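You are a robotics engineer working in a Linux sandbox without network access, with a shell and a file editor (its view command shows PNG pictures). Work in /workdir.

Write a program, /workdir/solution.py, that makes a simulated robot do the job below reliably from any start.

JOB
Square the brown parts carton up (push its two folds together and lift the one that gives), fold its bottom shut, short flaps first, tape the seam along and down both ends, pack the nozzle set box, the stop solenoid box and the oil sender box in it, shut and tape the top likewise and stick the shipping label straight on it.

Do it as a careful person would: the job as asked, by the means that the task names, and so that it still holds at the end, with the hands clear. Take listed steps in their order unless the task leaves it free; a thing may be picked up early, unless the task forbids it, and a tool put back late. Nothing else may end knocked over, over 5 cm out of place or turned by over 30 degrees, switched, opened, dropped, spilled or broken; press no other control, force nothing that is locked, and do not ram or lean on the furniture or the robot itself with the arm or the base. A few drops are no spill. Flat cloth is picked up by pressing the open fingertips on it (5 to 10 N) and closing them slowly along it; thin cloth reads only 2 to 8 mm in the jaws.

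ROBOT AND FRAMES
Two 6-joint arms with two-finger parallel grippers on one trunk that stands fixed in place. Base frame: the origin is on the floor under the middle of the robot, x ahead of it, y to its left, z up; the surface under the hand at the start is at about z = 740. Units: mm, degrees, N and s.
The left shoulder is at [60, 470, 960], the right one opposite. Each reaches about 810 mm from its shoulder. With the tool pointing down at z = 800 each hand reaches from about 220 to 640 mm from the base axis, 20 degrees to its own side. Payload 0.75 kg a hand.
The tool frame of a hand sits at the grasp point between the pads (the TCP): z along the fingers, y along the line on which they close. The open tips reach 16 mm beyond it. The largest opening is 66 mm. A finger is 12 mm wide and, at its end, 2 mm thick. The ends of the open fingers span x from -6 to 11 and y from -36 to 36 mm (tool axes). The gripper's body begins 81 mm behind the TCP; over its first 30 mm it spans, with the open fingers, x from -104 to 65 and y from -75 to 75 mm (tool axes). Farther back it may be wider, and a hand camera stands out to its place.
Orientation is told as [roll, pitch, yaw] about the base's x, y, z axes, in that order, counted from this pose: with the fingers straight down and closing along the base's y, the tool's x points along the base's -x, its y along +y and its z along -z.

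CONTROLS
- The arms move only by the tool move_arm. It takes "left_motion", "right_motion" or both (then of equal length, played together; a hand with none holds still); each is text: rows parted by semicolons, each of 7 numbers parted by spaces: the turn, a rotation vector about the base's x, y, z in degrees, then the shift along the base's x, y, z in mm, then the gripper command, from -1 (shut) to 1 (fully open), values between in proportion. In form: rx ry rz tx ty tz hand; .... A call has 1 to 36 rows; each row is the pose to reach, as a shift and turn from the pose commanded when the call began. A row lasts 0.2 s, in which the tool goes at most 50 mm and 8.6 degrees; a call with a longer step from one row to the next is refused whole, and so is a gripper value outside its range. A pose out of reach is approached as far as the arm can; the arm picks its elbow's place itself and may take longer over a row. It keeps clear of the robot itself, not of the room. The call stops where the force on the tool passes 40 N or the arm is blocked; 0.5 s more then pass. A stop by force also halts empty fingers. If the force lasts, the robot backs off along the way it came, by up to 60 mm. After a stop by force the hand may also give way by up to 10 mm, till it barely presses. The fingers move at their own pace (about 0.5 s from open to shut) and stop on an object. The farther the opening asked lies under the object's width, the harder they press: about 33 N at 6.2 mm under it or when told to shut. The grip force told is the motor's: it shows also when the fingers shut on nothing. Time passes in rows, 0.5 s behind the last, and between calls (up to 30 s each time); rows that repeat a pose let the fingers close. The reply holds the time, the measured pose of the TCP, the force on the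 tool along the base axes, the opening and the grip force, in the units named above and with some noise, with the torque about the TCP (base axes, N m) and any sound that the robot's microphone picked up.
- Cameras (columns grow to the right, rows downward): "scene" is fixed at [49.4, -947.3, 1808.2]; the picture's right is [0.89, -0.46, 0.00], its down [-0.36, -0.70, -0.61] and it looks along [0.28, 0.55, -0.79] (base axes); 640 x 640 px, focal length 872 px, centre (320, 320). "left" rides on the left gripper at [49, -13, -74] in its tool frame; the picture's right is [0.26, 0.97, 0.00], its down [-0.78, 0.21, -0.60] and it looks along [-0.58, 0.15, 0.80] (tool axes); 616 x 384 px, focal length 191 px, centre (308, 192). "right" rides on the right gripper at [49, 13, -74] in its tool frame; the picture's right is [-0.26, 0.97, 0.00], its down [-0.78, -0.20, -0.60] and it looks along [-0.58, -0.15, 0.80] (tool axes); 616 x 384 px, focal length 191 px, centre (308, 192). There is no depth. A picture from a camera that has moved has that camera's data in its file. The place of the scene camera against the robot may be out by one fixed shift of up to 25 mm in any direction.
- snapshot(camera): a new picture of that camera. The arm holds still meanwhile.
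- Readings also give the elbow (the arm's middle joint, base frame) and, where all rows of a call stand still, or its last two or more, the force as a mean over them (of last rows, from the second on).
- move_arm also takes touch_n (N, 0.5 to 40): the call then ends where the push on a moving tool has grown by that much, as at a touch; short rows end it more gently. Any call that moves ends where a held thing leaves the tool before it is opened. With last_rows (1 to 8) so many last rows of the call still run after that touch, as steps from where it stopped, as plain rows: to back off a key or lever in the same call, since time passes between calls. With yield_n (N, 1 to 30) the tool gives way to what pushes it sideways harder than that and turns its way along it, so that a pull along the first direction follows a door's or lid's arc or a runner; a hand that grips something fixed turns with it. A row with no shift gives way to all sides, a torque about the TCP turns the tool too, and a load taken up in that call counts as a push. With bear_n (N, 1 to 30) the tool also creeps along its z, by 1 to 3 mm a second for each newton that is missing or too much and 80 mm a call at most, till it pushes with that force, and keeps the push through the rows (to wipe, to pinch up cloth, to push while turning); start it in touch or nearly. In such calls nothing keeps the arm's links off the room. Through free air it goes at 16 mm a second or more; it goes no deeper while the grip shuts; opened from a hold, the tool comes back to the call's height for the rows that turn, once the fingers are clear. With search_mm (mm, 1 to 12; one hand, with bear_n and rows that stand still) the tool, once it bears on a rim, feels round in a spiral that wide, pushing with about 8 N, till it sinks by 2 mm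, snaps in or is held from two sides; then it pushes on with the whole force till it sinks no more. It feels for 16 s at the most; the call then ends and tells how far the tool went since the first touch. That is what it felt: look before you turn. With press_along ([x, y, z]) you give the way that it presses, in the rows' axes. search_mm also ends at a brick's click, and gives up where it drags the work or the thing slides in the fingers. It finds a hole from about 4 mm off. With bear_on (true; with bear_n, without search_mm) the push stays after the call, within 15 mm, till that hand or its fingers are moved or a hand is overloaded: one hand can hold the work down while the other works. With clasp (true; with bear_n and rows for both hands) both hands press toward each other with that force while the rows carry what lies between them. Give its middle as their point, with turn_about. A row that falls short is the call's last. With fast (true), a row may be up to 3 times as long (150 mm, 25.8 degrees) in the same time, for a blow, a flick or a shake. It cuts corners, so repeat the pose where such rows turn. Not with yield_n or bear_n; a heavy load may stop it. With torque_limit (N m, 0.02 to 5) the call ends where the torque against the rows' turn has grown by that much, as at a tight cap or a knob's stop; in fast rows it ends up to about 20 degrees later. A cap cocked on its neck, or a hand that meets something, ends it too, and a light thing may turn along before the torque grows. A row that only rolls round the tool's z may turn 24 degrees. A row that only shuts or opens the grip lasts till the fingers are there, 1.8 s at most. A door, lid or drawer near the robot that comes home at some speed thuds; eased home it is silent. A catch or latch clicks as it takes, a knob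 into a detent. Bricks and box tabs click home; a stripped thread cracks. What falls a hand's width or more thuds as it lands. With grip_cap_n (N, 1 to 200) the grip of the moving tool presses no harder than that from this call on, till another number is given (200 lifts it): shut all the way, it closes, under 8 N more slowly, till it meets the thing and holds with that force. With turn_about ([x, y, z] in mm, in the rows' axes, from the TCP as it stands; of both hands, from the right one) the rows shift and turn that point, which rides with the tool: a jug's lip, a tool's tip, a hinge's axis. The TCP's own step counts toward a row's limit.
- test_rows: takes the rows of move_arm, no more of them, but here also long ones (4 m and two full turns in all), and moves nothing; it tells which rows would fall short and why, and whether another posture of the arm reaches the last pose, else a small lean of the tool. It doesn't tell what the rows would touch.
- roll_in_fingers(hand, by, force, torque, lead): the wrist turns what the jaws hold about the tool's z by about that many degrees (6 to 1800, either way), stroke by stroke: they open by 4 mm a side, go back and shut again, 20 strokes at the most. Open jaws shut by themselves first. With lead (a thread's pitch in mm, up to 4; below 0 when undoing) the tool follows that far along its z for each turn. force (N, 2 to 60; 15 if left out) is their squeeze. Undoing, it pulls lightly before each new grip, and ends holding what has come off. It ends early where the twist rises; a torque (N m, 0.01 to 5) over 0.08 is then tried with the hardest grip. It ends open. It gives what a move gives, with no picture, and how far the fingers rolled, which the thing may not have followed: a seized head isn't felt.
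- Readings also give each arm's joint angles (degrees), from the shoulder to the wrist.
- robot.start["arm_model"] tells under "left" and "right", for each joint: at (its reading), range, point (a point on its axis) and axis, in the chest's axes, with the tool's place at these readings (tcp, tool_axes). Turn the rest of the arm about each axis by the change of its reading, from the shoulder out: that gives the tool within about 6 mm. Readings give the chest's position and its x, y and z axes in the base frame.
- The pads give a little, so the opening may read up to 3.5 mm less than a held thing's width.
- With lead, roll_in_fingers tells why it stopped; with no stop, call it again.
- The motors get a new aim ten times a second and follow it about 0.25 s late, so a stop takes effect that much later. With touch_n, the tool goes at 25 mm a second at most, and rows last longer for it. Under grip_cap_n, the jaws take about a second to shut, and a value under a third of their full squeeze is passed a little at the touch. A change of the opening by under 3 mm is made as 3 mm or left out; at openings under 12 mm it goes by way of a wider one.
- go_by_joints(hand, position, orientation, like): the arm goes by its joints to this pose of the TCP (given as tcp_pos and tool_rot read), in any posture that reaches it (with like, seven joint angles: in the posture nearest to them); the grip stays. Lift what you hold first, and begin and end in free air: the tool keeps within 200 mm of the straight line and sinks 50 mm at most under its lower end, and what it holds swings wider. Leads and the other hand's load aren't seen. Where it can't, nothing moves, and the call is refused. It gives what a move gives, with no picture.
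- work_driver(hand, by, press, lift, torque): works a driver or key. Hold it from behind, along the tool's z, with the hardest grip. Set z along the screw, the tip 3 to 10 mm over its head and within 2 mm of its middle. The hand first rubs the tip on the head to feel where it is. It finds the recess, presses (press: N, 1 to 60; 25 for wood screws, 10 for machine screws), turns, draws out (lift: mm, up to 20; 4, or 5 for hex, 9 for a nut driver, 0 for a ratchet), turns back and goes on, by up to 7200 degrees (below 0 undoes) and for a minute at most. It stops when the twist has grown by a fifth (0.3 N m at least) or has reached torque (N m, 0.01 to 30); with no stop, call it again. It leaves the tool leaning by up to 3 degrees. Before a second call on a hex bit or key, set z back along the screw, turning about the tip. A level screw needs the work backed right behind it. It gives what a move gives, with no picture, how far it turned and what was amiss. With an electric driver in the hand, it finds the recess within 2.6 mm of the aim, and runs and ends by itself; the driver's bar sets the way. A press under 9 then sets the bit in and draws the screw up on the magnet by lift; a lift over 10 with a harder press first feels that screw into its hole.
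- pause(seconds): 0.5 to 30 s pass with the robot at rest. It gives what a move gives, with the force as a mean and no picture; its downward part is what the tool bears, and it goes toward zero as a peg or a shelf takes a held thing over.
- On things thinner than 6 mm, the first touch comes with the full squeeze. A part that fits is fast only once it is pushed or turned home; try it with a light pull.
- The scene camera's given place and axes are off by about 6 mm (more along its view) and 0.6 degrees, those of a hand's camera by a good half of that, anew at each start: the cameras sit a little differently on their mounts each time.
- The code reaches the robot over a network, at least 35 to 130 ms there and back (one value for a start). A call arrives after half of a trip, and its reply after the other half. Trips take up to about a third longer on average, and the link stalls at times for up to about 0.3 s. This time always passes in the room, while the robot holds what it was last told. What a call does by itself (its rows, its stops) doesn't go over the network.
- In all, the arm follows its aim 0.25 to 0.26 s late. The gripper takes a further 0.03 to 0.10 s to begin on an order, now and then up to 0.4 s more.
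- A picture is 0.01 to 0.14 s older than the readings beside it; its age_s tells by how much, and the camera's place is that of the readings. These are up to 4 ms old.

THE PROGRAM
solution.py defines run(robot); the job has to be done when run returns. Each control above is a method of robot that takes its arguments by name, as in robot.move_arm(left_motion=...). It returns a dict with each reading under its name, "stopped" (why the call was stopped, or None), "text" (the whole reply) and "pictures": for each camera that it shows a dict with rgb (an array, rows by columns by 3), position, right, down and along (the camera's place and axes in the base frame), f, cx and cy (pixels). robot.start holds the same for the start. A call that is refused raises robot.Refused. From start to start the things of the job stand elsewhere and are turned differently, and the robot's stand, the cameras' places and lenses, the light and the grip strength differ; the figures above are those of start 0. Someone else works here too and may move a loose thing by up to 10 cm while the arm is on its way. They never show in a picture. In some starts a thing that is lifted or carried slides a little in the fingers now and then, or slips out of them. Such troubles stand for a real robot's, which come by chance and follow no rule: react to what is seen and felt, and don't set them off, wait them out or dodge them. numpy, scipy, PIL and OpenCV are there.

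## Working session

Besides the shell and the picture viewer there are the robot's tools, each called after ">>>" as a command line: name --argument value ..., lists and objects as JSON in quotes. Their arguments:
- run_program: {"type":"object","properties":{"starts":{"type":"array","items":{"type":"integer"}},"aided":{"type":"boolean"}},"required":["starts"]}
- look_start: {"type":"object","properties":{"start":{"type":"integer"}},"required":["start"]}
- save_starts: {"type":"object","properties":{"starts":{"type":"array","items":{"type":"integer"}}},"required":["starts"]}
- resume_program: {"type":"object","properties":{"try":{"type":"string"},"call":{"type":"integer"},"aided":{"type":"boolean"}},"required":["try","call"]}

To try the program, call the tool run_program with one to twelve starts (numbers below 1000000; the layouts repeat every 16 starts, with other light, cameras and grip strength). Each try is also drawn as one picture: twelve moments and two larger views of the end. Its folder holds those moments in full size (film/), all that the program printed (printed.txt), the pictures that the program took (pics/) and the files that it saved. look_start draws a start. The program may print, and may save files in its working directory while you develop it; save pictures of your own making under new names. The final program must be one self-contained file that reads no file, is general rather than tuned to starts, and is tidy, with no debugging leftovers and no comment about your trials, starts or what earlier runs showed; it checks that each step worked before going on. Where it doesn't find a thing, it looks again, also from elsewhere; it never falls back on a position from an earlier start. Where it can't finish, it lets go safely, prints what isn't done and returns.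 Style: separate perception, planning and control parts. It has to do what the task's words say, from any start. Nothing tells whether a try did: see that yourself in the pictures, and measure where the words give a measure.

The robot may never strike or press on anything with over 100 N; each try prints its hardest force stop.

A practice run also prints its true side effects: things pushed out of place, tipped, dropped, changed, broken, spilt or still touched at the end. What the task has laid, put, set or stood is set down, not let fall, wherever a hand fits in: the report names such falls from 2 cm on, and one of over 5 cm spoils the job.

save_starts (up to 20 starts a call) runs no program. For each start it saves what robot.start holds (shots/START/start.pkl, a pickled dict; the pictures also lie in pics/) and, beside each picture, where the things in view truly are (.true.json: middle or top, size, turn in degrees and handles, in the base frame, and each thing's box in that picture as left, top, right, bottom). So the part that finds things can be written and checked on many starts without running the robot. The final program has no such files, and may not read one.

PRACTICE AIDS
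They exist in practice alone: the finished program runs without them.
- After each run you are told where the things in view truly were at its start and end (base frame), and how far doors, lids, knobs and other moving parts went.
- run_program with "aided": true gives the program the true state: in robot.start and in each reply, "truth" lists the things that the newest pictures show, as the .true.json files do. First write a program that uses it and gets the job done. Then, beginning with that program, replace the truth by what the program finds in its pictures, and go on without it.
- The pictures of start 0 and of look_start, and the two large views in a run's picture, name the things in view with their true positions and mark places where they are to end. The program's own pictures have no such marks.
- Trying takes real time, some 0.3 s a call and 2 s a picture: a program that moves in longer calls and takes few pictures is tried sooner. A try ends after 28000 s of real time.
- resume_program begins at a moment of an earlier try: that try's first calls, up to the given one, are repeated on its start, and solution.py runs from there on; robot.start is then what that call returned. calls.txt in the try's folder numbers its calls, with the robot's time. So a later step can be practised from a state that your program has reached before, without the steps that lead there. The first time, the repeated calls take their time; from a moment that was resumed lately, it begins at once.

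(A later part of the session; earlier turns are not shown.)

```bash
cd /workdir; cat src/job.py
```

```text
# ======================================================================================
# The job: getting about and looking, which every step needs
# ======================================================================================

class Unfinished(Exception):
    """The job can't go on."""


def attempts(failure, count=3):
    """Counts the tries at a step, which leaves the loop once it is seen to have worked."""
    yield from range(count)
    raise Unfinished(failure)


class Worker:
    """The robot, and what it knows of the bench."""

    def __init__(self, robot):
        self.rig = Rig(robot)
        self.left, self.right = self.rig.left, self.rig.right
        self.eyes, self.poses, self.doubted = None, {}, set()
        self.taping_place = self.packing_place = self.gun_home = None
        self.tube = self.tipped = self.standing = None
        self.top = UPRIGHT_TOP
        self.put_down = None

    @property
    def mouth(self):
        return on_bench(self.standing, self.top)

    @property
    def clear_level(self):
        """The height at which the fingertips pass over everything."""
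        return self.top + FLAP + 45

    def room(self, but, standing=None):
        """What a hand that goes for this thing has to keep clear of, now or once the carton stands somewhere."""
        standing = self.standing if standing is None else standing
        if standing is None:
            return room_of(self.poses, *(name for name in self.poses if name != but))
        others = (name for name in self.poses if name not in (but, CARTON))
        return room_of(self.poses, *others) + [standing_obstacle(standing)]

    def both(self, pose_of, frame, *steps, **options):
        """Both hands go through poses that mirror each other."""
        self.rig.move(**{hand: [pose_of(frame, hand, *step) for step in steps] for hand in HANDS}, **options)

    def rise(self, *hands):
        low = {hand: raised(hand, self.rig.arms[hand].goal, self.clear_level) for hand in hands
               if self.rig.arms[hand].goal[0][2] < self.clear_level - 5}
        if low:
            self.rig.move(free=True, **low)

    def hop(self, **poses):
        """Up, across and down to the given poses. A hand that is not named goes to its rest; None keeps it still."""
        poses = {hand: pose for hand, pose in {**REST, **poses}.items() if pose is not None}
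        moving = {hand: pose for hand, pose in poses.items()
                  if steps_needed(self.rig.arms[hand].goal, pose, 8, 3) > 1 or pose is not REST[hand]}
        for _ in range(2):
            self.rise(*moving)
            if not moving or self.rig.travel(**{hand: raised(hand, pose, self.clear_level) for hand, pose in moving.items()}):
                break
        low = {hand: pose for hand, pose in moving.items() if pose[0][2] < self.clear_level}
        if low:
            self.rig.move(free=True, **low)

    def check_grip(self, hand, width):
        if not -7 < self.rig.arms[hand].width - width < 11:
            raise Mishap(f"the {hand} hand doesn't hold what it should")

    def lower(self, *hands):
        """Lowers a load till it touches down."""
        self.rig.move(step=5, touch_n=10, **{hand: lifted(self.rig.arms[hand].goal, -130) for hand in hands})

    def let_go(self):
        """Puts down what is held, opens the hands and draws them back along the fingers."""
        put_down, self.put_down = self.put_down, None
        with contextlib.suppress(Mishap):
            if put_down:
                put_down()
        for hand, arm in self.rig.arms.items():
            with contextlib.suppress(Mishap):
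                if arm.p[2] < self.clear_level + 60:
                    self.rig.move(dwell=2, grip_cap_n=200, **{hand: (None, None, min(FULL_OPENING, arm.width + 16))})
                    back = within_reach(hand, arm.p - 110 * arm.R[:, 2] + 10 * Z, arm.R)
                    self.rig.move(step=20, free=True, **{hand: (back, arm.R)})

    @contextlib.contextmanager
    def careful(self):
        """After a mishap the hands let go safely, so that the step can look and try again."""
        try:
            yield
        except Mishap:
            self.let_go()
        self.put_down = None

    def pictures(self, *cameras):
        return [self.eyes.picture(shot) for shot in self.rig.shoot(*cameras)]

    def view(self, **poses):
        self.hop(**{hand: raised(hand, pose, self.clear_level) for hand, pose in poses.items()})

    def look(self, target, finder, skew=0.0):
        """Looks at a place from more and more sides till the finder gives something."""
        pictures = []
        for variant in range(3):
            with self.careful():
                self.view(**side_views(vec(*target), variant, skew))
            pictures += self.pictures(*HANDS, "scene")
            found = finder(pictures)
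            if found is not None:
                return found
        return None

    def overview(self, variant):
        shots = []
        for i, poses in enumerate(survey_poses(variant)):
            self.view(**poses)
            shots += self.rig.shoot(*HANDS, *["scene"] * (i % 4 == 0))
        return shots

    def screened(self, pictures, name):
        """The pictures without what the feeder and the standing carton may hide of a thing."""
        parts = on_table([(None, FEEDER)], *self.poses[LABEL])
        if self.standing is not None:
            parts += standing_carton(self.top)(self.standing)
        level = max(solid[:, 2].max() for _, solid in MODELS[name](self.poses[name]))
        return [picture.hide([solid for _, solid in parts], level) for picture in pictures]

    def locate(self, name):
        """Finds a thing on the table near where it was last seen, else anywhere."""
        last = self.poses[name]
        pose = self.look((*last[:2], TABLE), lambda pictures: FINDERS[name](self.screened(pictures, name), around(last, 180)))
        for variant in attempts(f"the {name} is nowhere to be seen"):
            if pose is None:
                pose = FINDERS[name](self.screened(map(self.eyes.picture, self.overview(variant)), name))
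            if pose is not None:
                self.poses[name] = pose
                return pose

    def glance(self, name, *hands):
        """The thing's pose as seen from where the hands hover; None unless it has hardly changed."""
        last = self.poses[name]
        pose = sure(Fit(MODELS[name], last, (8, 8, 5), self.screened(self.pictures(*hands, "scene"), name)), 0.4)
        return pose if pose is not None and near(pose, last, 15, 12) else None

    def confirm(self, name, *hands):
        """Makes sure that nobody has moved a thing. One that had to be looked for just now is taken to be there."""
        pose = self.glance(name, *hands)
        if pose is None and name not in self.doubted:
            self.doubted.add(name)
            raise Mishap(f"the {name} has been moved")
        self.doubted.discard(name)
        return self.poses[name] if pose is None else pose

    def sees_standing(self, top, guesses):
        """The hands look from opposite corners, so that each sees one short flap against the table."""
        found = self.look((*guesses[0][:2], top - 50), lambda pictures: find_standing_carton(pictures, top, guesses), 48)
        if found is not None:
            self.top, self.standing = top, found
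        return found is not None

    def see_carton(self, place=None, flaps=None):
        """Finds the standing carton, which may have gone to a place, and each flap to an angle. Gives their angles."""
        places = [self.standing[:3]] + [place] * (place is not None)
        before = self.standing[3:].clip(None, 90)
        angles = product(*map(set, zip(before, before if flaps is None else flaps)))
        guesses = [vec(*where, *some) for where in places for some in angles]
        if not self.sees_standing(self.top, guesses):
            raise Unfinished("the carton isn't standing where it should")
        return self.standing[3:]


def survey(worker):
    """Finds everything, calibrates the arms and cameras on it, and chooses where to work."""
    for variant in range(3):
        shots = worker.overview(variant)
        eyes = worker.eyes = Eyes(shots)
        eyes.calibrate(shots, [(flat_carton, spot_flat_carton([eyes.picture(shot) for shot in shots]))])
        pictures = [eyes.picture(shot) for shot in shots]
        found = {name: finder(pictures) for name, finder in FINDERS.items()}
        found = {name: pose for name, pose in found.items() if pose is not None}
        if CARTON in found:
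            fit = eyes.calibrate(shots, [(MODELS[name], pose) for name, pose in found.items()])
            worker.poses.update(zip(found, fit.values.reshape(-1, 3)))
            if len(worker.poses) == len(FINDERS) and fit.agreement > 0.75:
                for hand, arm in worker.rig.arms.items():
                    arm.correct(eyes.offsets[hand])
                worker.taping_place, worker.packing_place = taping_place(worker.poses), packing_place(worker.poses)
                return
    raise Unfinished("not all things are seen clearly")


# ======================================================================================
# The job: picking things up and setting them down
# ======================================================================================

def take_box(worker, name, hold):
    hand, rig = hold.hand, worker.rig
    worker.hop(**{hand: raised(hand, box_grip(name, worker.poses[name], hold, 85), 0)})
    pose = worker.poses[name] = worker.confirm(name, hand)
    rig.settle(**{hand: box_grip(name, pose, hold, 35)})
    rig.move(step=12, **{hand: box_grip(name, pose, hold)})
    if norm(rig.arms[hand].lag()) > 9:
        raise Mishap(f"a finger has landed on the {name}")
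    rig.move(dwell=3, **{hand: (None, None, 0)})
    worker.check_grip(hand, BOXES[name][2])
    worker.put_down = functools.partial(return_box, worker, name, hold)


def set_box_down(worker, name, spot, hold):
    hand, level, move = hold.hand, hold._replace(roll=0), worker.rig.move
    move(step=15, **{hand: box_grip(name, spot, level, lift=10, opening=0)})
    move(step=5, **{hand: box_grip(name, spot, level, lift=-4, opening=0)})
    move(dwell=2, **{hand: box_grip(name, spot, level, lift=-1)})
    worker.poses[name], worker.put_down = spot, None
    move(step=20, free=True, **{hand: raised(hand, box_grip(name, spot, level, 85), 0)})


def return_box(worker, name, hold):
    worker.check_grip(hold.hand, BOXES[name][2])
    worker.hop(**{hold.hand: box_grip(name, worker.poses[name], hold._replace(roll=0), lift=40, opening=0)})
    set_box_down(worker, name, worker.poses[name], hold)


def move_box(worker, name, spot_cost):
    """Carries a box to the spot on the table that costs least."""
    for _ in attempts(f"the {name} can't be moved", 6):
        room = worker.room(name)
        hold, spot = plan_carry(name, worker.poses[name], room, spot_cost)
        with worker.careful():
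            take_box(worker, name, hold)
            worker.rig.move(step=25, free=True, **{hold.hand: carrying_way(name, worker.poses[name], spot, hold, room)})
            worker.check_grip(hold.hand, BOXES[name][2])
            set_box_down(worker, name, spot, hold)
        if near(worker.locate(name), spot, 20, 180) and hold.hand == "left":
            return


def grab_gun(worker):
    """Picks the gun up by its handle."""
    move, arm = worker.rig.move, worker.right
    worker.hop(right=gun_grip(handy(worker.poses[GUN]), 130))
    pose = worker.poses[GUN] = worker.confirm(GUN, "right")
    if worker.gun_home is None:
        worker.gun_home = pose
    move(right=gun_grip(handy(pose), 45), step=15, free=True)
    worker.rig.settle(right=gun_grip(handy(pose), 45))
    move(right=gun_grip(handy(pose)), step=10, free=True)
    move(right=(None, None, 0), dwell=5)
    worker.check_grip("right", GUN_HANDLE_WIDTH)
    worker.put_down = functools.partial(lay_gun, worker, pose)
    move(right=(arm.p + 150 * Z, None), step=15, free=True)


def lay_gun(worker, spot):
    move, arm, pose = worker.rig.move, worker.right, handy(spot)
    worker.check_grip("right", GUN_HANDLE_WIDTH)
    worker.hop(right=gun_grip(pose, lift=130, opening=0))
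    move(right=gun_grip(pose, lift=40, opening=0), step=15, free=True)
    worker.check_grip("right", GUN_HANDLE_WIDTH)
    move(right=gun_grip(pose, lift=-4, opening=0), step=5)
    move(right=(None, None, 50), dwell=3)
    worker.poses[GUN], worker.put_down = pose, None
    move(right=(arm.p + 15 * Z, None), step=10)
    move(right=(arm.p + 130 * Z, None), step=20, free=True)


def move_gun(worker, spot):
    for _ in attempts("the tape gun can't be moved"):
        with worker.careful():
            grab_gun(worker)
            lay_gun(worker, spot)
        if near(worker.locate(GUN), spot, 30, 22):
            return


def clear_space(worker, space):
    """Also moves the boxes that would be hard to get at once the carton stands beside them."""
    for name in sorted(BOXES, key=lambda name: -worker.poses[name][1]):
        pose, later = worker.poses[name], worker.room(name, worker.packing_place)
        if in_the_way(name, pose, space) or packing_hold(name, pose, later)[1] > 40:
            move_box(worker, name, parking_cost(name, space, later))
    if in_the_way(GUN, worker.poses[GUN], space):
        move_gun(worker, gun_parking(worker.poses[GUN], space))


# ======================================================================================
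# The job: squaring the carton up
# ======================================================================================

def slide_flat_carton(worker):
    """Makes room, and slides the flat carton to where both hands can get at its folds."""
    rig, arms, place = worker.rig, worker.rig.arms, squaring_place(worker.poses)
    for attempt in attempts("the flat carton doesn't slide to its place", 8):
        start, tolerance = worker.poses[CARTON], 8 * 1.2 ** attempt
        clear_space(worker, np.vstack([squaring_space(start, place), work_space(worker.taping_place, worker.packing_place)]))
        if near(start, place, tolerance, tolerance / 2.5):
            return
        ways, end = sliding_stroke(start, place, worker.room(CARTON))
        with worker.careful():
            worker.hop(**{hand: raised(hand, lifted(way[0], 130), 0) for hand, way in ways.items()})
            worker.confirm(CARTON, *ways)
            rig.move(free=True, **{hand: lifted(way[0], 12) for hand, way in ways.items()})
            depths = {hand: rig.press(hand, way[0], -Z, 4) for hand, way in ways.items()}
            rig.move(step=15, dwell=2, **{hand: [lifted(pose, -depths[hand]) for pose in way] for hand, way in ways.items()})
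            rig.move(step=5, dwell=1, **{hand: (arms[hand].goal[0] + 0.8 * arms[hand].lag() * (1, 1, 0),) for hand in ways})
            rig.move(step=10, free=True, **{hand: (arms[hand].p + 15 * Z,) for hand in ways})
            worker.poses[CARTON] = end
< truncated lines 312-447 >
...turn
        if not see_tipped(worker, worker.tipped):
            raise Unfinished("the carton has fallen over")


# ======================================================================================
# The job: folding the flaps
# ======================================================================================

def fold_ends(worker):
    """Pushes both short flaps in and creases them against their walls; by those, draws the carton to its place."""
    gap = 29 if worker.top == UPRIGHT_TOP else 0
    pinch = 3 + 0.9 * gap, -30, gap
    for attempt in attempts("the short flaps don't stay folded", 4):
        mouth, goal = worker.mouth, on_bench(worker.taping_place, worker.top)
        with worker.careful():
            worker.hop(**{hand: end_folder(mouth, hand, -16, 88, 6) for hand in HANDS})
            worker.both(end_folder, mouth, (-16, 45, 6), step=15, free=True)
            worker.both(end_folder, mouth, (10, 40, 60), (28, 30, 60), (38, 10, 60), (38, -28, 60), step=8)
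            worker.both(end_folder, mouth, pinch, step=5, dwell=10, grip_cap_n=15)
            worker.both(end_folder, goal, pinch, step=6, swing=2, dwell=15 if gap else 5)
            worker.both(end_folder, goal, (34, -28, 60), dwell=2, grip_cap_n=200)
            worker.both(end_folder, goal, (34, 20, 60), (34, 90, 60), step=20, free=True)
        flaps = worker.see_carton(worker.taping_place, (90, 90, *worker.standing[5:]))
        if min(flaps[:2]) > 55 and near(worker.standing, worker.taping_place, 12 + 6 * attempt, 5 + 2 * attempt):
            return


FOLDING_WAY = (12, 46), (24, 41), (35, 26), (42, 11), (45, -4)
LIFTING_WAY = (-88, 2, 35), (-58, 6, 35), (-45, 34, 30), (-20, 46)


def fold_sides_together(worker):
    mouth = worker.mouth
    worker.hop(**{hand: side_folder(mouth, hand, -25, 92) for hand in HANDS})
    worker.both(side_folder, mouth, (-25, 46), step=15, free=True)
    worker.both(side_folder, mouth, *FOLDING_WAY, step=7, dwell=10)


def fold_sides_singly(worker):
    """The right hand keeps both short flaps down till the first long one lies over them."""
    move = worker.rig.move
    left, right = (functools.partial(side_folder, worker.mouth, hand) for hand in HANDS)
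    worker.hop(left=left(-90, 60, 35), right=right(42, 100, 22, FULL_OPENING))
    move(left=left(*LIFTING_WAY[0]), right=right(42, -16, 22, FULL_OPENING), step=12)
    move(left=[left(*step) for step in LIFTING_WAY[1:] + FOLDING_WAY], step=8)
    move(right=[right(42, 60), right(-90, 60, 35), right(*LIFTING_WAY[0])], step=25, free=True)
    move(right=[right(*step) for step in LIFTING_WAY[1:] + FOLDING_WAY], step=8, dwell=10)


def fold_sides(worker):
    """Creases the long flaps over the short ones. They spring halfway back, and are held down for the tape."""
    for attempt in attempts("the long flaps don't fold"):
        with worker.careful():
            (fold_sides_singly if attempt or worker.top == UPRIGHT_TOP else fold_sides_together)(worker)
            worker.both(side_folder, worker.mouth, (40, 20), (25, 60), (0, 90), step=20, free=True)
        if min(worker.see_carton(flaps=(90, 90, 45, 45))[2:]) > 22:
            return


def spread_sides(worker):
    """Bends the long flaps outwards, to make room for a hand."""
    for _ in attempts("the long flaps don't stay open"):
        both = functools.partial(worker.both, side_folder, worker.mouth)
        with worker.careful():
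            worker.hop(**{hand: side_folder(worker.mouth, hand, 18, 100) for hand in HANDS})
            both((18, 52), step=15, free=True)
            both((-10, 50), (-35, 37), (-48, 12), (-48, -3), (-44, -20), step=8, dwell=10)
            both((-40, 15), (-25, 55), (-15, 110), step=20, free=True)
        if max(worker.see_carton(flaps=(0, 0, -60, -60))[2:]) < -45:
            return


# ======================================================================================
# The job: taping
# ======================================================================================

def take_gun(worker):
    """Picks the gun up and sees how it sits in the hand."""
    grab_gun(worker)
    arm, pictures = worker.right, []
    for poses in gun_showings(worker.mouth):
        worker.check_grip("right", GUN_HANDLE_WIDTH)
        worker.hop(**poses)
        pictures += [picture.relative_to(arm.p, arm.R) for picture in worker.pictures("left", "scene")]
    slip = find_held_gun(pictures)
    if slip is None:
        raise Mishap("the gun isn't seen in the hand")
    gun = HeldGun(slip)
    worker.put_down = functools.partial(put_gun_down, worker, gun)
    if norm(slip[:3]) > 25 or norm(slip[3:]) > 12:
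        raise Mishap("the gun sits badly in the hand")
    return gun


def roll(worker, gun, *steps, **options):
    worker.rig.move(right=[gun.rolling(worker.mouth, *step) for step in steps], **{"step": 5, "swing": 4, **options})
    worker.check_grip("right", GUN_HANDLE_WIDTH)


def tape_far_half(worker, gun):
    """Up the far wall, pressing till the tape is heard to take, and along the seam. The left hand holds both flaps shut."""
    mouth, rig = worker.mouth, worker.rig
    rig.travel(left=seam_holder(mouth, -30, 85))
    rig.move(left=seam_holder(mouth, -30, 50), free=True)
    rig.move(left=seam_holder(mouth, -30, 5), step=8)
    rig.press("left", seam_holder(mouth, -30, 0), -Z, 14)
    roll(worker, gun, (140, 40, 10), (130, -40, 10), step=25, free=True)
    for along in (74, 66, 58):
        roll(worker, gun, (100, -40, 10), (along, -40, 10), (along, -18, 10))
        if rig.heard("rip"):
            break
    roll(worker, gun, *OVER_FAR_EDGE)


def tape_near_half(worker, gun):
    """With the left hand beside the tape: on along the seam and down the near wall, where a tilt cuts the tape."""
    mouth, rig = worker.mouth, worker.rig
    rig.move(left=[seam_holder(mouth, -35, 15), seam_holder(mouth, -70, 70)], step=15, free=True)
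    rig.move(left=[edge_holder(mouth, 150, 70), edge_holder(mouth, 100, 50), edge_holder(mouth, 45, 30)], free=True)
    rig.press("left", edge_holder(mouth, 45, 0), -Z, 14)
    over = gun.through_straight_wrist(mouth, 25, 25)
    rig.move(right=[gun.rolling(mouth, 25, 25, 0), over[0]], step=20, swing=5, free=True)
    rig.move(right=over[1:], step=45, swing=8.1, free=True)
    roll(worker, gun, (32, 22, -55), step=20, free=True)
    roll(worker, gun, *ALONG_NEAR_HALF)
    roll(worker, gun, *ROUND_NEAR_EDGE, step=3)
    roll(worker, gun, *DOWN_NEAR_END, step=4, swing=3)
    roll(worker, gun, (-145, 70, -30), step=20, free=True)
    rig.move(left=edge_holder(mouth, 75, 60), step=20, free=True)


def put_gun_down(worker, gun):
    """Turns the wrist back, if it is turned over, and lays the gun where it was taken from."""
    mouth, move, arm = worker.mouth, worker.rig.move, worker.right
    worker.check_grip("right", GUN_HANDLE_WIDTH)
    worker.hop(right=None)
    low = 70 - mouth.local(arm.p + arm.R @ gun.roller)[2]
    if low > 10:
        move(right=lifted(arm.goal, low), step=20, free=True)
    if arm.joints[4] < 0:
        over = gun.through_straight_wrist(mouth, -20, 80)
        move(right=over[-1], step=30, swing=5, free=True)
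        move(right=over[-2::-1], step=45, swing=8.1, free=True)
        move(right=gun.rolling(mouth, -20, 80, 0), free=True)
    move(right=(arm.goal[0] - 130 * mouth.y, None), free=True)
    lay_gun(worker, worker.poses[GUN])


def is_taped(worker):
    pictures = []
    for poses in tape_views(worker.mouth):
        worker.hop(**poses)
        pictures += worker.pictures(*HANDS, "scene")
        if tape_is_whole(pictures, worker.mouth):
            return True
    return False


def tape_seam(worker):
    for _ in attempts("the tape doesn't cover the seam and both ends", 4):
        worker.locate(GUN)
        with worker.careful():
            gun = take_gun(worker)
            tape_far_half(worker, gun)
            tape_near_half(worker, gun)
            put_gun_down(worker, gun)
        if min(worker.see_carton(flaps=SHUT)[2:]) > 65 and is_taped(worker):
            return


def return_gun(worker):
    if not near(worker.locate(GUN), worker.gun_home, 30, 22):
        move_gun(worker, worker.gun_home)


# ======================================================================================
# The job: packing
# ======================================================================================

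def lower_into_carton(worker, name, hold):
    move, width = worker.rig.move, BOXES[name][2]
    inside = functools.partial(in_carton, name, worker.mouth, hold)
    move(left=box_grip(name, worker.poses[name], hold, lift=40, opening=0), step=15, free=True)
    worker.check_grip("left", width)
    worker.hop(left=inside(190))
    worker.rig.settle(left=inside(150))
    worker.check_grip("left", width)
    if not move(left=[inside(45), inside(10)], step=5, touch_n=16) and worker.left.p[2] > inside(20)[0][2]:
        raise Mishap(f"the {name} meets something on its way in")
    move(left=inside(-4), step=5, dwell=1)
    worker.check_grip("left", width)
    move(left=inside(-2, width + 10), dwell=2)
    worker.put_down = None
    move(left=[inside(45, width + 10), inside(190, width + 10)], step=20, free=True)


def is_packed(worker, name):
    """Looks into the carton, and for the box elsewhere if it isn't seen there."""
    worker.see_carton()
    worker.hop(left=inside_view(worker.mouth))
    if shows_through(worker.pictures("left", "scene"), worker.mouth, BOXES[name][0]):
        return True
    return (np.abs(worker.mouth.local(vec(*worker.locate(name)[:2], 0))[:2]) < (HALF_LENGTH, HALF_WIDTH)).all()


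def pack(name, worker):
    worker.locate(name)
    for _ in attempts(f"the {name} doesn't get into the carton", 5):
        room = worker.room(name)
        if packing_hold(name, worker.poses[name], room)[1] > 45:
            move_box(worker, name, lambda spot: 2 * packing_hold(name, spot, room)[1])
        hold, _ = packing_hold(name, worker.poses[name], room)
        with worker.careful():
            take_box(worker, name, hold)
            lower_into_carton(worker, name, hold)
        if is_packed(worker, name):
            del worker.poses[name]
            return


# ======================================================================================
# The job: the label
# ======================================================================================

def take_label(worker, hold):
    """Pinches the label's free corner and lifts it straight off the feeder."""
    rig = worker.rig
    watch = side_views(vec(*worker.poses[LABEL][:2], TABLE))["right"]
    worker.hop(left=label_grip(worker.poses[LABEL], LABEL_LEVEL + 20, hold, 60, 30), right=raised("right", watch, worker.clear_level))
    worker.confirm(LABEL, "right")
    grip = functools.partial(label_grip, worker.poses[LABEL], hold=hold)
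    rig.settle(left=grip(LABEL_LEVEL, back=30, opening=30))
    rig.move(left=grip(LABEL_LEVEL, opening=30), step=8, free=True)
    rig.settle(left=grip(LABEL_LEVEL, opening=30))
    rig.move(left=(None, None, 0), dwell=4)
    rig.move(left=grip(LABEL_LEVEL + 30), step=3, free=True)
    rig.move(left=grip(LABEL_LEVEL + 110), step=15, free=True)


def aim_label(worker, hold):
    """Holds the label over its place. Gives the pose to aim at for it to land there, however it sits in the fingers."""
    mouth, place = worker.mouth, label_place(worker.mouth)
    hover, pictures = label_grip(place, worker.top + 45, hold), []
    for view in held_label_views(mouth):
        worker.hop(left=None, right=view)
        if not pictures:
            worker.rig.move(left=[lifted(hover, 40), hover], step=25, free=True)
        worker.rig.settle(left=hover)
        pictures += worker.pictures("right", "scene")
        seen = find_held_label(pictures, place, worker.top + 45, hold.tilt) if len(pictures) > 2 else None
        if seen is not None:
            return corrected(place, seen)
    raise Mishap("the label isn't in the hand")


def press_label(worker, along, opening):
    worker.rig.move(right=label_presser(worker.mouth, along, 10, opening), free=True)
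    worker.rig.press("right", label_presser(worker.mouth, along, 0, opening), -Z, 6)


def lay_label(worker, aim, hold):
    """The right hand sticks the far half down, so that the left one can slip out from under the near corner."""
    rig, mouth = worker.rig, worker.mouth
    level = worker.top + label_rest(hold)
    rig.settle(left=label_grip(aim, worker.top + 38, hold))
    rig.move(left=label_grip(aim, level, hold), step=3, dwell=1)
    rig.travel(right=label_presser(mouth, 28, 70, 26))
    press_label(worker, 28, 26)
    rig.move(left=label_grip(aim, level + 3, hold, 0, 10), dwell=3)
    rig.move(left=label_grip(aim, level, hold, 50, 10), step=4)
    worker.hop(right=None)
    for along in (18, 6, -6, -18):
        rig.move(right=lifted(worker.right.goal, 18), step=10, free=True)
        press_label(worker, along, 48)
    rig.move(right=lifted(worker.right.goal, 40), step=10, free=True)


def stick_label(worker):
    for _ in attempts("the label doesn't get on to the carton", 4):
        hold = label_hold(worker.locate(LABEL))
        with worker.careful():
            take_label(worker, hold)
            lay_label(worker, aim_label(worker, hold), hold)
        worker.see_carton()
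        place = label_place(worker.mouth)
        seen = worker.look((*place[:2], worker.top), lambda pictures: find_stuck_label(pictures, place, worker.top))
        if seen is not None:
            if not near(seen, place, 25, 6):
                raise Unfinished("the label has gone on crooked")
            return


# ======================================================================================
# The job, step by step
# ======================================================================================

STEPS = [("find the things", survey),
         ("square the carton up", square_carton),
         ("stand it bottom up", stand_upturned),
         ("fold the bottom's short flaps", fold_ends),
         ("fold the bottom's long flaps", fold_sides),
         ("tape the bottom", tape_seam),
         ("tip the carton over", tip_over),
         ("stand it upright", stand_upright),
         ("open its top", spread_sides),
         *((f"pack the {name}", functools.partial(pack, name)) for name in BOXES),
         ("fold the top's short flaps", fold_ends),
         ("fold the top's long flaps", fold_sides),
         ("tape the top", tape_seam),
         ("stick the label on", stick_label),
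         ("put the tape gun back", return_gun)]


def run(robot):
    worker = Worker(robot)
    for index, (_, step) in enumerate(STEPS):
        try:
            step(worker)
        except Exception as trouble:
            worker.let_go()
            print(f"Stopped: {trouble}. Not done: " + "; ".join(title for title, _ in STEPS[index:]) + ".")
            break
    else:
        print("The carton is packed, taped and labelled.")
    with contextlib.suppress(Mishap):
        worker.hop()
```

```bash
cd /workdir; cat src/ctl.py; grep -n "ROUND_NEAR_EDGE\|DOWN_NEAR_END\|ALONG_NEAR_HALF\|OVER_FAR_EDGE" -A2 src/plan.py; grep -n "class HeldGun" -A45 src/plan.py; grep -n "def tape_is_whole" -B22 -A25 src/see.py
```

```text
# ======================================================================================
# Control
# ======================================================================================

ROWS_PER_CALL, ROW_SHIFT, ROW_TURN = 36, 49.0, 8.4


class Mishap(Exception):
    """Something has gone wrong that another try may put right."""


def between(a, b, share):
    """The pose that lies a share of the way from pose a to pose b."""
    return a[0] + (b[0] - a[0]) * share, from_rotvec(rotvec(b[1] @ a[1].T) * share) @ a[1]


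def steps_needed(a, b, shift, angle):
    return max(1, math.ceil(norm(b[0] - a[0]) / shift), math.ceil(norm(rotvec(b[1] @ a[1].T)) / angle))


class Arm:
    """One arm: what it reads, where it is meant to be, and the command that brings it there."""

    def __init__(self, name, reply):
        self.name, self.offsets = name, np.zeros(6)
        self.read(reply)
        self.opening = min(FULL_OPENING, self.width)
        self.lead = vec(0, 0.1, 0.1, 0, 0, 0)
        self.rebase()

    def read(self, reply):
        R = from_rpy(reply[self.name + "_tool_rot"])
        self.told = vec(*reply[self.name + "_tcp_pos"]) + TIP * R[:, 2], R
        self.force = vec(*reply[self.name + "_ft_force"])
        self.width = reply[self.name + "_gripper_width"]
        angles = reply[self.name + "_joint angles"]
        self.joints = nearest_joints(self.name, *self.told, vec(*angles[:2], *angles[3:])) + self.offsets
        self.p, self.R = forward_kinematics(self.name, self.joints)

    def correct(self, offsets):
        """From now on, poses are true ones: the joints stand by `offsets` off their readings."""
        self.joints, self.offsets = self.joints + offsets - self.offsets, offsets
        self.p, self.R = forward_kinematics(self.name, self.joints)
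        self.rebase()

    def command_for(self, q, lead):
        sag, trail = joint_give(q)
        return forward_kinematics(self.name, q - self.offsets - sag + trail * lead)

    def rebase(self):
        """In free air: takes the pose as read for the goal, and infers the command from it."""
        self.goal, self.goal_joints = (self.p, self.R), self.joints
        self.command = self.command_for(self.joints, self.lead)

    def halted(self):
        """After a stop the robot commands the pose at which it stands."""
        sag, trail = joint_give(self.joints)
        self.lead = np.clip(sag / trail, -1, 1)
        self.goal, self.goal_joints = (self.p, self.R), self.joints
        self.command = self.told

    def aim(self, pose):
        """The command for the next goal: each joint is led by as much as friction holds it back."""
        q = nearest_joints(self.name, *pose, self.goal_joints)
        self.lead = np.clip(self.lead + (q - self.goal_joints) / 0.12, -1, 1)
        self.goal, self.goal_joints = pose, q
        return self.command_for(q, self.lead)

    def lag(self):
        return self.goal[0] - self.p


class Rig:
    """Both arms and the cameras. A waypoint is (position, orientation, opening); None keeps a part."""

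    def __init__(self, robot):
        self.robot, self.reply = robot, robot.start
        self.arms = {name: Arm(name, robot.start) for name in HANDS}
        self.left, self.right = self.arms["left"], self.arms["right"]

    def take(self, reply):
        self.reply = reply
        for arm in self.arms.values():
            arm.read(reply)

    def heard(self, sound):
        return re.search(rf"heard:.*\b{sound}\b", self.reply["text"]) is not None

    def shoot(self, *cameras):
        arms = {name: (arm.joints - arm.offsets, arm.width) for name, arm in self.arms.items()}
        return [Shot(camera, self.robot.snapshot(camera=camera)["pictures"][camera], arms) for camera in cameras]

    def move(self, left=None, right=None, step=40.0, swing=7.0, dwell=0, free=False, **options):
        """Straight moves through waypoints, `step` mm and `swing` degrees a row. False if cut short."""
        routes = {name: route if isinstance(route, list) else [route]
                  for name, route in (("left", left), ("right", right)) if route is not None}
        last = {name: (*self.arms[name].goal, self.arms[name].opening) for name in routes}
        paths = {name: [] for name in routes}
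        for i in range(max(map(len, routes.values()))):
            ends = {}
            for name, route in routes.items():
                given = (*route[min(i, len(route) - 1)], None, None)
                ends[name] = tuple(old if new is None else new for new, old in zip(given, last[name]))
            n = max(steps_needed(last[name], ends[name], step, swing) for name in routes)
            for name, end in ends.items():
                paths[name] += [(*between(last[name], end, k / n), end[2]) for k in range(1, n + 1)]
            last = ends
        return self.follow({name: path + path[-1:] * dwell for name, path in paths.items()}, free, **options)

    def travel(self, left=None, right=None):
        """A move through free air in which every joint turns evenly."""
        ends = {name: end for name, end in (("left", left), ("right", right)) if end is not None}
        lines, n = {}, 1
        for name, end in ends.items():
            first = self.arms[name].goal_joints
            lines[name] = first, easy_joints(name, end[0], end[1]) - first
            poses = [forward_kinematics(name, first + lines[name][1] * k / 12) for k in range(13)]
            n = max(n, *(steps_needed(a, b, 44 / 12, 7.6 / 12) for a, b in zip(poses, poses[1:])))
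        return self.follow({name: [(*forward_kinematics(name, first + change * k / n), ends[name][2])
                                   for k in range(1, n + 1)] for name, (first, change) in lines.items()}, True)

    def settle(self, tolerance=1.5, **poses):
        """In free air: corrects until the hands read the given poses."""
        for _ in range(4):
            if all(norm(self.arms[name].p - pose[0]) < tolerance for name, pose in poses.items()):
                return
            self.move(free=True, **poses)

    def press(self, hand, pose, way, lag, most=25.0):
        """Moves through a pose and on along a way till the hand trails by `lag`. Gives how far on that was."""
        depth = lag
        while self.move(step=4, dwell=1, **{hand: (pose[0] + depth * way, *pose[1:])}) and depth < most:
            missing = lag - self.arms[hand].lag() @ way
            if missing < 1.5:
                break
            depth += min(missing, lag)
        return depth

    def follow(self, paths, free, **options):
        """Plays rows of poses. Only a stop for something that left the fingers is passed over."""
        while any(paths.values()):
            rows, owners = {name: [] for name in paths}, []
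            last = {name: self.arms[name].command for name in paths}
            for i in range(len(next(iter(paths.values())))):
                aims = {name: self.arms[name].aim(path[i][:2]) for name, path in paths.items()}
                n = max(steps_needed(last[name], aims[name], ROW_SHIFT, ROW_TURN) for name in paths)
                for name, aim in aims.items():
                    rows[name] += [(*between(last[name], aim, k / n), paths[name][i][2]) for k in range(1, n + 1)]
                last, owners = aims, owners + [i] * n
            played = len(owners)
            for first in range(0, len(owners), ROWS_PER_CALL):
                if not self.send({name: part[first:first + ROWS_PER_CALL] for name, part in rows.items()}, options):
                    slip = re.search(r"row (\d+).*left the tool", self.reply["stopped"] or "")
                    if not slip:
                        return False
                    played = min(played, first + int(slip[1]))
                    break
            paths = {name: path[owners[played - 1] + 1:] for name, path in paths.items()}
        if free:
            for name in paths:
                self.arms[name].rebase()
        return True

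    def send(self, rows, options):
        motions = {}
        for name, part in rows.items():
            p0, R0 = self.arms[name].command
            motions[name + "_motion"] = ";".join(
                " ".join("%.3f" % v for v in (*rotvec(R @ R0.T), *(p - p0 - TIP * (R - R0)[:, 2]),
                                              2 * opening / FULL_OPENING - 1)) for p, R, opening in part)
        self.take(self.robot.move_arm(**motions, **options))
        stop = self.reply["stopped"]
        done = not stop and "out of reach" not in self.reply["text"]
        for name, part in rows.items():
            arm = self.arms[name]
            arm.command, arm.opening = part[-1][:2], part[-1][2]
            if not done:
                arm.halted()
        if stop and "left the tool" not in stop and "touch_n" not in options:
            raise Mishap("a hand has run into something")
        return done
376:OVER_FAR_EDGE = (78, -12, 10), (100, 5, 10), (100, 22, 5), (94, 20, 0), (92, -3, 0), (25, -3, 0)
377:ALONG_NEAR_HALF = (32, -8, -50), (15, -8, -50), (-5, -16, -50), (-30, -20, -50), (-92, -19, -50)
378:ROUND_NEAR_EDGE = (-108, -7, -50), (-119, 3, -52), (-128, -1, -56), (-130, -15, -58)
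379:DOWN_NEAR_END = (-112, -15, -58), (-94, -13, -58), (-94, -23, -58), (-94, -26, -44), (-98, -32, -32), (-135, -44, -24)
380-
381-
406:class HeldGun:
407-    """Poses of the right hand that put the gun's roller somewhere."""
408-
409-    def __init__(self, slip):
410-        origin, self.axes = gun_in_hand(slip)
411-        self.roller = origin + self.axes @ GUN_ROLLER
412-
413-    def hand_pose(self, roller, axes):
414-        R = axes @ self.axes.T
415-        return roller - R @ self.roller, R, 0
416-
417-    def rolling(self, mouth, along, height, lean, swing=0.0):
418-        """The roller over the seam, the handle leaning away from the robot by `lean`."""
419-        return self.hand_pose(mouth.at(along, 0, height),
420-                              turn(Z, mouth.yaw + swing) @ np.column_stack([-Z, X, -Y]) @ turn(Z, -lean))
421-
422-    def through_straight_wrist(self, mouth, along, height):
423-        """Poses that lean the gun towards the robot through the one pose at which the wrist can turn over."""
424-        def bend(v):
425-            q = inverse_kinematics("right", *self.rolling(mouth, along, height, *v)[:2])
426-            return q[4] * cos(q[3]), q[4] * sin(q[3])
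427-
428-        lean, swing = least_squares(bend, (-45, 0)).x
429-        return [self.rolling(mouth, along, height, lean + more, swing) for more in (15, 4, -4, -12)]
430-
431-
432-def gun_showings(mouth):
433-    """Poses in which the left camera sees the gun's face against the table, and then its edge along the seam."""
434-    gun = HeldGun(np.zeros(6))
435-    return [dict(right=gun.hand_pose(vec(616, -251, 864), turn(Z, 35)), left=viewpoint("left", (490, -260, 860), -70, 40, 420)),
436-            dict(right=gun.rolling(mouth, 95, 75, 0), left=viewpoint("left", mouth.at(105, 0, 130), mouth.yaw - 8, 50, 270))]
437-
438-
439-def tape_views(mouth):
440-    """Pairs of poses from which both ends of the carton and its seam are seen."""
441-    near_end, far_end = mouth.at(-HALF_LENGTH, 0, -40), mouth.at(HALF_LENGTH, 0, -40)
442-    return [dict(left=viewpoint("left", near_end, -60, 25, 370), right=viewpoint("right", far_end, 95, 35, 260)),
443-            dict(left=viewpoint("left", near_end, -20, 35, 260), right=viewpoint("right", far_end, 115, 40, 300))]
444-
445-
446-# ======================================================================================
447-# Planning: turning the carton over, and packing it
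448-# ======================================================================================
449-
450-def clasper(bench, hand, along, height, gap, turned):
451-    """A shut hand, nearly level, on its own side wall. Both roll together to turn the carton end over end."""
369-
370-
371-def find_held_gun(pictures):
372-    """How far the gun is off its usual seat. The pictures are relative to the hand."""
373-    fit = Fit(held_gun_model, np.zeros(6), (5, 5, 5, 2, 5, 3), pictures, (16, 12, 8, 5, 4, 3, 3))
374-    return sure(fit, 0.45, 9)
375-
376-
377-def find_held_label(pictures, place, level, tilt):
378-    """It may have swivelled in the fingers."""
379-    pinch = Frame((*place[:2], 0), place[2]).place(LABEL_GRIP)
380-    guesses = [(*Frame(pinch, place[2] + d).place(-LABEL_GRIP)[:2], place[2] + d, 18) for d in (0, 15, -15, 30, -30)]
381-    found = sure(best_fit(held_label_model(level, tilt), guesses, (10, 10, 8, 8), pictures), 0.5)
382-    return None if found is None else found[:3]
383-
384-
385-def find_stuck_label(pictures, place, top):
386-    sheet = rectangle("white", top, (-LABEL_HALF_LENGTH, LABEL_HALF_LENGTH), (-LABEL_HALF_WIDTH, LABEL_HALF_WIDTH), 10)
387-    pose, score = scan(pictures, sheet, place[2] + np.arange(-40, 41, 10), around(place, 120))
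388-    return sure(Fit(label_model(top), pose, (10, 10, 8), pictures), 0.45) if score > 0.35 else None
389-
390-
391:def tape_is_whole(pictures, mouth):
392-    """Whether the seam, and a stretch down each end, is redder than the bare card beside it."""
393-    def redder(picture, middle, normal):
394-        points = mouth.place(middle + np.outer((-7, 0, 7, -60, -52, -44, 44, 52, 60), Y))
395-        if unit(mouth.local(picture.position) - middle) @ normal < 0.2 or not picture.shows(points).all():
396-            return False
397-        red = chroma(picture.sample(picture.rgb, picture.project(points)))[:, 0]
398-        return red[:3].min() - np.median(red[3:]) > 0.06
399-
400-    spots = [(x * X, Z) for x in range(-90, 91, 15)]
401-    spots += [(vec(side * (HALF_LENGTH + HALF_CARD), 0, -depth), side * X) for side in (1, -1) for depth in (14, 22, 30)]
402-    return all(any(redder(picture, *spot) for picture in pictures) for spot in spots)
403-
404-
405-def shows_through(pictures, mouth, colour):
406-    """Whether a colour is seen through the carton's open top, more vivid than card in the shade ever is."""
407-    def area(picture):
408-        low, high = COLOURS[colour][0]
409-        vivid = (picture.hue > low + 6) & (picture.hue < high - 3) & (picture.saturation > 0.5) & (picture.hidden == 0)
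410-        return picture.sample(vivid.astype(np.float32), picture.project(opening)).sum() * CELL ** 2
411-
412-    opening = mouth.place(level_grid((8 - HALF_LENGTH, HALF_LENGTH - 8), (8 - HALF_WIDTH, HALF_WIDTH - 8), 0))
413-    return max(map(area, pictures)) > 80
414-
415-
416-FINDERS = {CARTON: find_flat_carton, GUN: find_gun, LABEL: find_label,
```

```bash
cd /workdir; cat src/dev.py; tail -32 solution.py
```

```text
# ---- dev only
import pickle, time
np.set_printoptions(precision=1,suppress=True,linewidth=150)
_LOG=open('log.txt','w')
def log(*a):
    _LOG.write(' '.join(str(x) for x in a)+'\n'); _LOG.flush()
def fm(v,k=0): return ','.join('%.*f'%(k,x) for x in v)
_N=[0]; TRUTH={}; _SHOTS=open('shots.pkl','wb')
_send0=Rig.send
def _send(s,rows,options):
    ok=_send0(s,rows,options); _N[0]+=1
    if not ok: log('  STOP#%d'%_N[0],str(s.reply['stopped'])[:70],[l[:160] for l in s.reply['text'].split('\n') if 'out of reach' in l])
    snd=[l for l in s.reply['text'].split('\n') if 'sound' in l.lower() or 'heard' in l.lower()]
    if snd: log('  SND#%d'%_N[0],snd)
    return ok
Rig.send=_send
_aim0=Arm.aim; _W={}
def _aim(s,pose):
    c=_aim0(s,pose); q=s.goal_joints-s.offsets; sl=reach_left(s.name,*pose)
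    if (sl<6 or (q<JOINT_RANGE[:,0]+1).any() or (q>JOINT_RANGE[:,1]-1).any()) and _W.get(s.name)!=_N[0]:
        _W[s.name]=_N[0]; log('  IKWARN#%d'%_N[0],s.name,q.round(),round(sl))
    return c
Arm.aim=_aim
def _shoot(s,*cams):
    arms={n:(a.joints-a.offsets,a.width) for n,a in s.arms.items()}; out=[]
    for c in cams:
        rep=s.robot.snapshot(camera=c); _N[0]+=1; d=rep['pictures'][c]; out.append(Shot(c,d,arms))
        T={t['name'].replace('brown parts ',''):t for t in rep.get('truth',[])}
        for t in T.values(): t['n']=_N[0]
        TRUTH.update(T)
        pickle.dump((_N[0],c,{**d,'rgb':cv2.imencode('.png',d['rgb'])[1]},arms,T),_SHOTS); _SHOTS.flush()
    return out
Rig.shoot=_shoot
def show(r,tag='',hands='lr'):
    o='#%d %s'%(_N[0],tag)
    for a in r.arms.values():
        if a.name[0] in hands: o+=' |%s p%s e%s F%s w%.0f'%(a.name[0],fm(a.p),fm(-a.lag()),fm(a.force),a.width)
    log(o)
def truth(r,cam='scene'):
    if cam: r.shoot(cam)
    return {k:t for k,t in TRUTH.items() if t['n']>=_N[0]-(0 if cam else 2)}
def state(r,cam='scene',watch=('carton',)):
    T=truth(r,cam); o=[]
    for n,t in T.items():
        if 'now' in t and ('flap' in n and abs(t['now'])>2 or 'left wall' in n): o.append('%s=%.0f'%(''.join(w[0] for w in n.split()[1:]),t['now']))
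    for n in watch:
        if n in T: o.append('%s(%d,%d,%d)y%dt%d'%(n.split()[-1].upper(),*T[n]['centre'],T[n]['yaw'],T[n]['tilt']))
    log('    ',' '.join(sorted(o))); return T

def dbg(s,tag='',cam='scene'):
    show(s.rig,tag); state(s.rig,cam)
def _wrap(cls,name,after=None,res=True):
    f=getattr(cls,name) if cls else globals()[name]
    def g(*a,**k):
        r=f(*a,**k)
        log('#%d'%_N[0],name,*[x.split()[0] if isinstance(x,str) else '%s/%d/%d/%d/%d'%(x[0][0],*x[1:]) for x in a if isinstance(x,(str,Hold))],*([fm(r) if isinstance(r,(np.ndarray,LabelHold)) else r] if res else []),after(r,*a) if after else ''); return r
    setattr(cls,name,g) if cls else globals().__setitem__(name,g)
TN={CARTON:'carton',GUN:'blue tape gun',LABEL:'shipping label'}
def perr(name,p):
    t=TRUTH.get(TN.get(name,name))
    if t is None or p is None: return ''
    return 'err %s,%.0f'%(fm(p[:2]-t['centre'][:2]),wrap(p[2]-t['yaw']-90*(name==LABEL),180))+(' tilt%d'%t['tilt'] if name in BOXES and t['tilt']>3 else '')
import sys, types, traceback
_M=sys.modules['sol']=types.ModuleType('sol')
for _k,_c in list(globals().items()):
    if isinstance(_c,type) and _c.__module__==__name__: _c.__module__='sol'; setattr(_M,_k,_c)
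def true_carton(s):
    if not TRUTH: return ''
    n=max(t['n'] for t in TRUTH.values()); T={k:t for k,t in TRUTH.items() if t['n']>=n-2}
    W={k.split()[1]:vec(*t['centre']) for k,t in T.items() if k.endswith('wall')}
    if 'carton' in T: W['front']=vec(*T['carton']['centre'])
    o=''
    if 'front' in W and 'back' in W: o='%s,%.0f'%(fm(((W['front']+W['back'])/2)[:2]),wrap(heading(W['front']-W['back'])+90,180))
    elif 'left' in W and 'right' in W: o='%s,%.0f'%(fm(((W['left']+W['right'])/2)[:2]),wrap(heading(W['left']-W['right']),180))
    side='bottom' if s.top>900 or s.standing is None else 'top'
    return 'true '+o+' '+' '.join(sorted('%s%.0f'%(k.split()[1][0] if 'flap' in k else 'w',t['now']) for k,t in T.items() if side+' flap' in k or k.endswith('left wall')))
def boxes(s):
    m=s.mouth; return ' '.join('%s(%s)y%dt%d'%(n[:4],fm(m.local(vec(*TRUTH[n]['centre']))),wrap(TRUTH[n]['yaw']-m.yaw-90,180),TRUTH[n]['tilt']) for n in BOXES if n in TRUTH and TRUTH[n]['n']>_N[0]-4 and norm(m.local(vec(*TRUTH[n]['centre']))[:2])<120)
def label_truth(s):
    t=TRUTH.get('shipping label'); m=s.mouth
    return 'true %s y%.0f t%d'%(fm(m.local(vec(*t['centre']))),wrap(t['yaw']+90-m.yaw,180),t['tilt']) if t else ''
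def roll_dbg(s,gun,step):
    m=s.mouth; a=s.right; T=truth(s.rig); g=T.get('blue tape gun'); o=''
    if g and 'handles' in g:
        c=m.local(vec(*g['centre'])); d=m.local(vec(*g['handles'][0]))-c
        lean=math.degrees(math.atan2(d[0],d[2]))+10.66; side=math.degrees(math.asin(d[1]/94.6))
        G=turn(X,-side)@np.column_stack([-Z,X,-Y])@turn(Z,-lean); o='true %s lean %.0f side %.0f'%(fm(c+G@GUN_ROLLER),lean,side)
    log('#%d'%_N[0],' roll',fm(step),'read',fm(m.local(a.p+a.R@gun.roller)),o,'F',fm(a.force@m.R),'C',fm(m.local(vec(*T['carton']['centre']))) if 'carton' in T else '')
def _mishap(s,text):
    Exception.__init__(s,text); log('  MISHAP#%d'%_N[0],text,'<',*['%s:%d'%(f.name,f.lineno) for f in traceback.extract_stack()[:-1] if f.name not in ('move','follow','send','g','_send','<lambda>')][-2:])
Mishap.__init__=_mishap
_wrap(Worker,'locate',lambda r,s,n:perr(n,r)); _wrap(Worker,'glance',lambda r,s,n,*h:perr(n,r))
_wrap(Worker,'sees_standing',lambda r,s,*a:(fm(s.standing) if r else 'NOT SEEN')+' '+true_carton(s),False)
_wrap(None,'see_tube',lambda r,s,*a:fm(s.tube)+' '+true_carton(s),False)
_wrap(None,'see_tipped',lambda r,s,*a:fm(s.tipped) if r else 'NOT SEEN',False)
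_wrap(None,'plan_carry',lambda r,*a:'%s to %s'%(fm(a[1]),fm(r[1])),False)
_wrap(None,'take_box',lambda r,s,n,h:'w%.0f'%s.rig.arms[h.hand].width,False)
_wrap(None,'find_held_gun'); _wrap(None,'is_taped'); _wrap(None,'is_packed',lambda r,s,n:boxes(s)); _wrap(None,'label_hold')
_wrap(None,'aim_label',lambda r,s,h:fm(r-label_place(s.mouth))+' '+label_truth(s),False); _wrap(None,'find_stuck_label',lambda r,p,place,t:fm(r-place) if r is not None else None,False)
_press0=Rig.press
def _press(s,hand,pose,way,lag,most=25.0):
    d=_press0(s,hand,pose,way,lag,most)
    if lag>=10: log('#%d'%_N[0],'press',hand[0],'lag%d depth%.0f F%.0f'%(lag,d,-s.arms[hand].force@way))
    return d
Rig.press=_press
class Stop(Exception): pass
def trace(w,cams=('scene',),info=None,n=999):
    """snapshot and log after every call, in the mouth's frame"""
    send=Rig.send; left=[n]
    def g(s,rows,options):
        try: return send(s,rows,options)
        finally:
            m=w.mouth if w.standing is not None else Frame((0,0,0),0); k=_N[0]; s.shoot(*cams)
            fn=[f for f in traceback.extract_stack() if f.name not in ('move','follow','send','g','_send','_press','press','travel','settle','both','roll','hop','rise')][-1]
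            log('#%d'%k,fn.name[:8],*['%s p%s e%s F%s w%.0f'%(h[0],fm(m.local(a.p)),fm(-a.lag()@m.R),fm(a.force@m.R),a.width) for h,a in s.arms.items() if h in rows],info(w) if info else true_carton(w))
            left[0]-=1
            if left[0]<=0: Rig.send=send; raise Unfinished('trace over')
    Rig.send=g
def gun_truth(w):
    g=TRUTH.get('blue tape gun'); m=w.mouth
    if not g or 'handles' not in g or g['n']<_N[0]-1: return ''
    c=m.local(vec(*g['centre'])); d=m.local(vec(*g['handles'][0]))-c
    lean=math.degrees(math.atan2(d[0],d[2]))+10.66; side=math.degrees(math.asin(d[1]/94.6))
    G=turn(X,-side)@np.column_stack([-Z,X,-Y])@turn(Z,-lean); return 'roller %s l%.0f s%.0f'%(fm(c+G@GUN_ROLLER),lean,side)
def drive(robot,resume=None,last=99,hook=None,only=None):
    w=Worker(robot); first=0
    if resume:
        run,first=resume; d=pickle.load(open('/workdir/runs/%s/ck%d.pkl'%(run,first),'rb'))
        _N[0]=d.pop('_N'); w.__dict__.update(d); w.rig.robot=robot; w.rig.reply=robot.start
    if hook: hook(w)
    steps=STEPS
    if only: steps=(steps*3)[:first]+[(f.__name__,f) for f in only]
    for i in range(first,len(steps)+1):
        w.put_down=None; w.rig.robot=None; rep=w.rig.reply; w.rig.reply=None
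        pickle.dump({**w.__dict__,'_N':_N[0]},open('ck%d.pkl'%i,'wb')); w.rig.robot=robot; w.rig.reply=rep
        log('== ck%d @%d t=%s'%(i,_N[0],rep.get('t')),getattr(steps[i][1],'__name__','pack') if i<len(steps) else 'END')
        if i>last or i==len(steps): break
        try: steps[i][1](w)
        except (Unfinished,Mishap) as e: log('UNFINISHED',e); break
        except Exception: log(traceback.format_exc()[-900:]); break
        if i==0: log('#',*[n[:3]+' '+fm(p)+' '+perr(n,p)+' |' for n,p in w.poses.items()],fm(w.taping_place),fm(w.packing_place))
        if i==15: log('#',label_truth(w))
        if i==16: w.hop()
    return w
_travel0=Rig.travel
def _travel(s,left=None,right=None):
    for h,e in (('left',left),('right',right)):
        if e is None: continue
        a=s.arms[h].goal_joints; b=easy_joints(h,e[0],e[1]); z=[forward_kinematics(h,a+(b-a)*k/12)[0][2] for k in range(13)]
        if min(z)<min(z[0],z[-1])-22 or b[4]<-45: log('  DIP',h[0],fm(a),'>',fm(b),'%d/%d/%d'%(z[0],min(z),z[-1]),[f.name for f in traceback.extract_stack() if f.name not in ('hop','view','_travel','g','look')][-1])
    return _travel0(s,left,right)
Rig.travel=_travel
        pickle.dump({**w.__dict__,'_N':_N[0]},open('ck%d.pkl'%i,'wb')); w.rig.robot=robot; w.rig.reply=rep
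        log('== ck%d @%d t=%s'%(i,_N[0],rep.get('t')),getattr(steps[i][1],'__name__','pack') if i<len(steps) else 'END')
        if i>last or i==len(steps): break
        try: steps[i][1](w)
        except (Unfinished,Mishap) as e: log('UNFINISHED',e); break
        except Exception: log(traceback.format_exc()[-900:]); break
        if i==0: log('#',*[n[:3]+' '+fm(p)+' '+perr(n,p)+' |' for n,p in w.poses.items()],fm(w.taping_place),fm(w.packing_place))
        if i==15: log('#',label_truth(w))
        if i==16: w.hop()
    return w
_travel0=Rig.travel
def _travel(s,left=None,right=None):
    for h,e in (('left',left),('right',right)):
        if e is None: continue
        a=s.arms[h].goal_joints; b=easy_joints(h,e[0],e[1]); z=[forward_kinematics(h,a+(b-a)*k/12)[0][2] for k in range(13)]
        if min(z)<min(z[0],z[-1])-22 or b[4]<-45: log('  DIP',h[0],fm(a),'>',fm(b),'%d/%d/%d'%(z[0],min(z),z[-1]),[f.name for f in traceback.extract_stack() if f.name not in ('hop','view','_travel','g','look')][-1])
    return _travel0(s,left,right)
Rig.travel=_travel
def run(robot):
    global roll
    roll0=roll
    def roll(w,gun,*steps,**o):
        if steps[0] in (ROUND_NEAR_EDGE[0],DOWN_NEAR_END[0]):
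            prev=ALONG_NEAR_HALF[-1] if steps[0]==ROUND_NEAR_EDGE[0] else ROUND_NEAR_EDGE[-1]
            if steps[0]==ROUND_NEAR_EDGE[0]: roll_dbg(w,gun,prev)
            for s in steps:
                for t in (vec(*prev)/2+vec(*s)/2,vec(*s)):
                    roll0(w,gun,t,**o); roll_dbg(w,gun,t)
                prev=s
            if steps[0]==DOWN_NEAR_END[0]: raise Unfinished('x')
        else: roll0(w,gun,*steps,**o)
    drive(robot,resume=('111_start27',5) if robot.start['t']<300 else ('111_start28',5),last=5)
```

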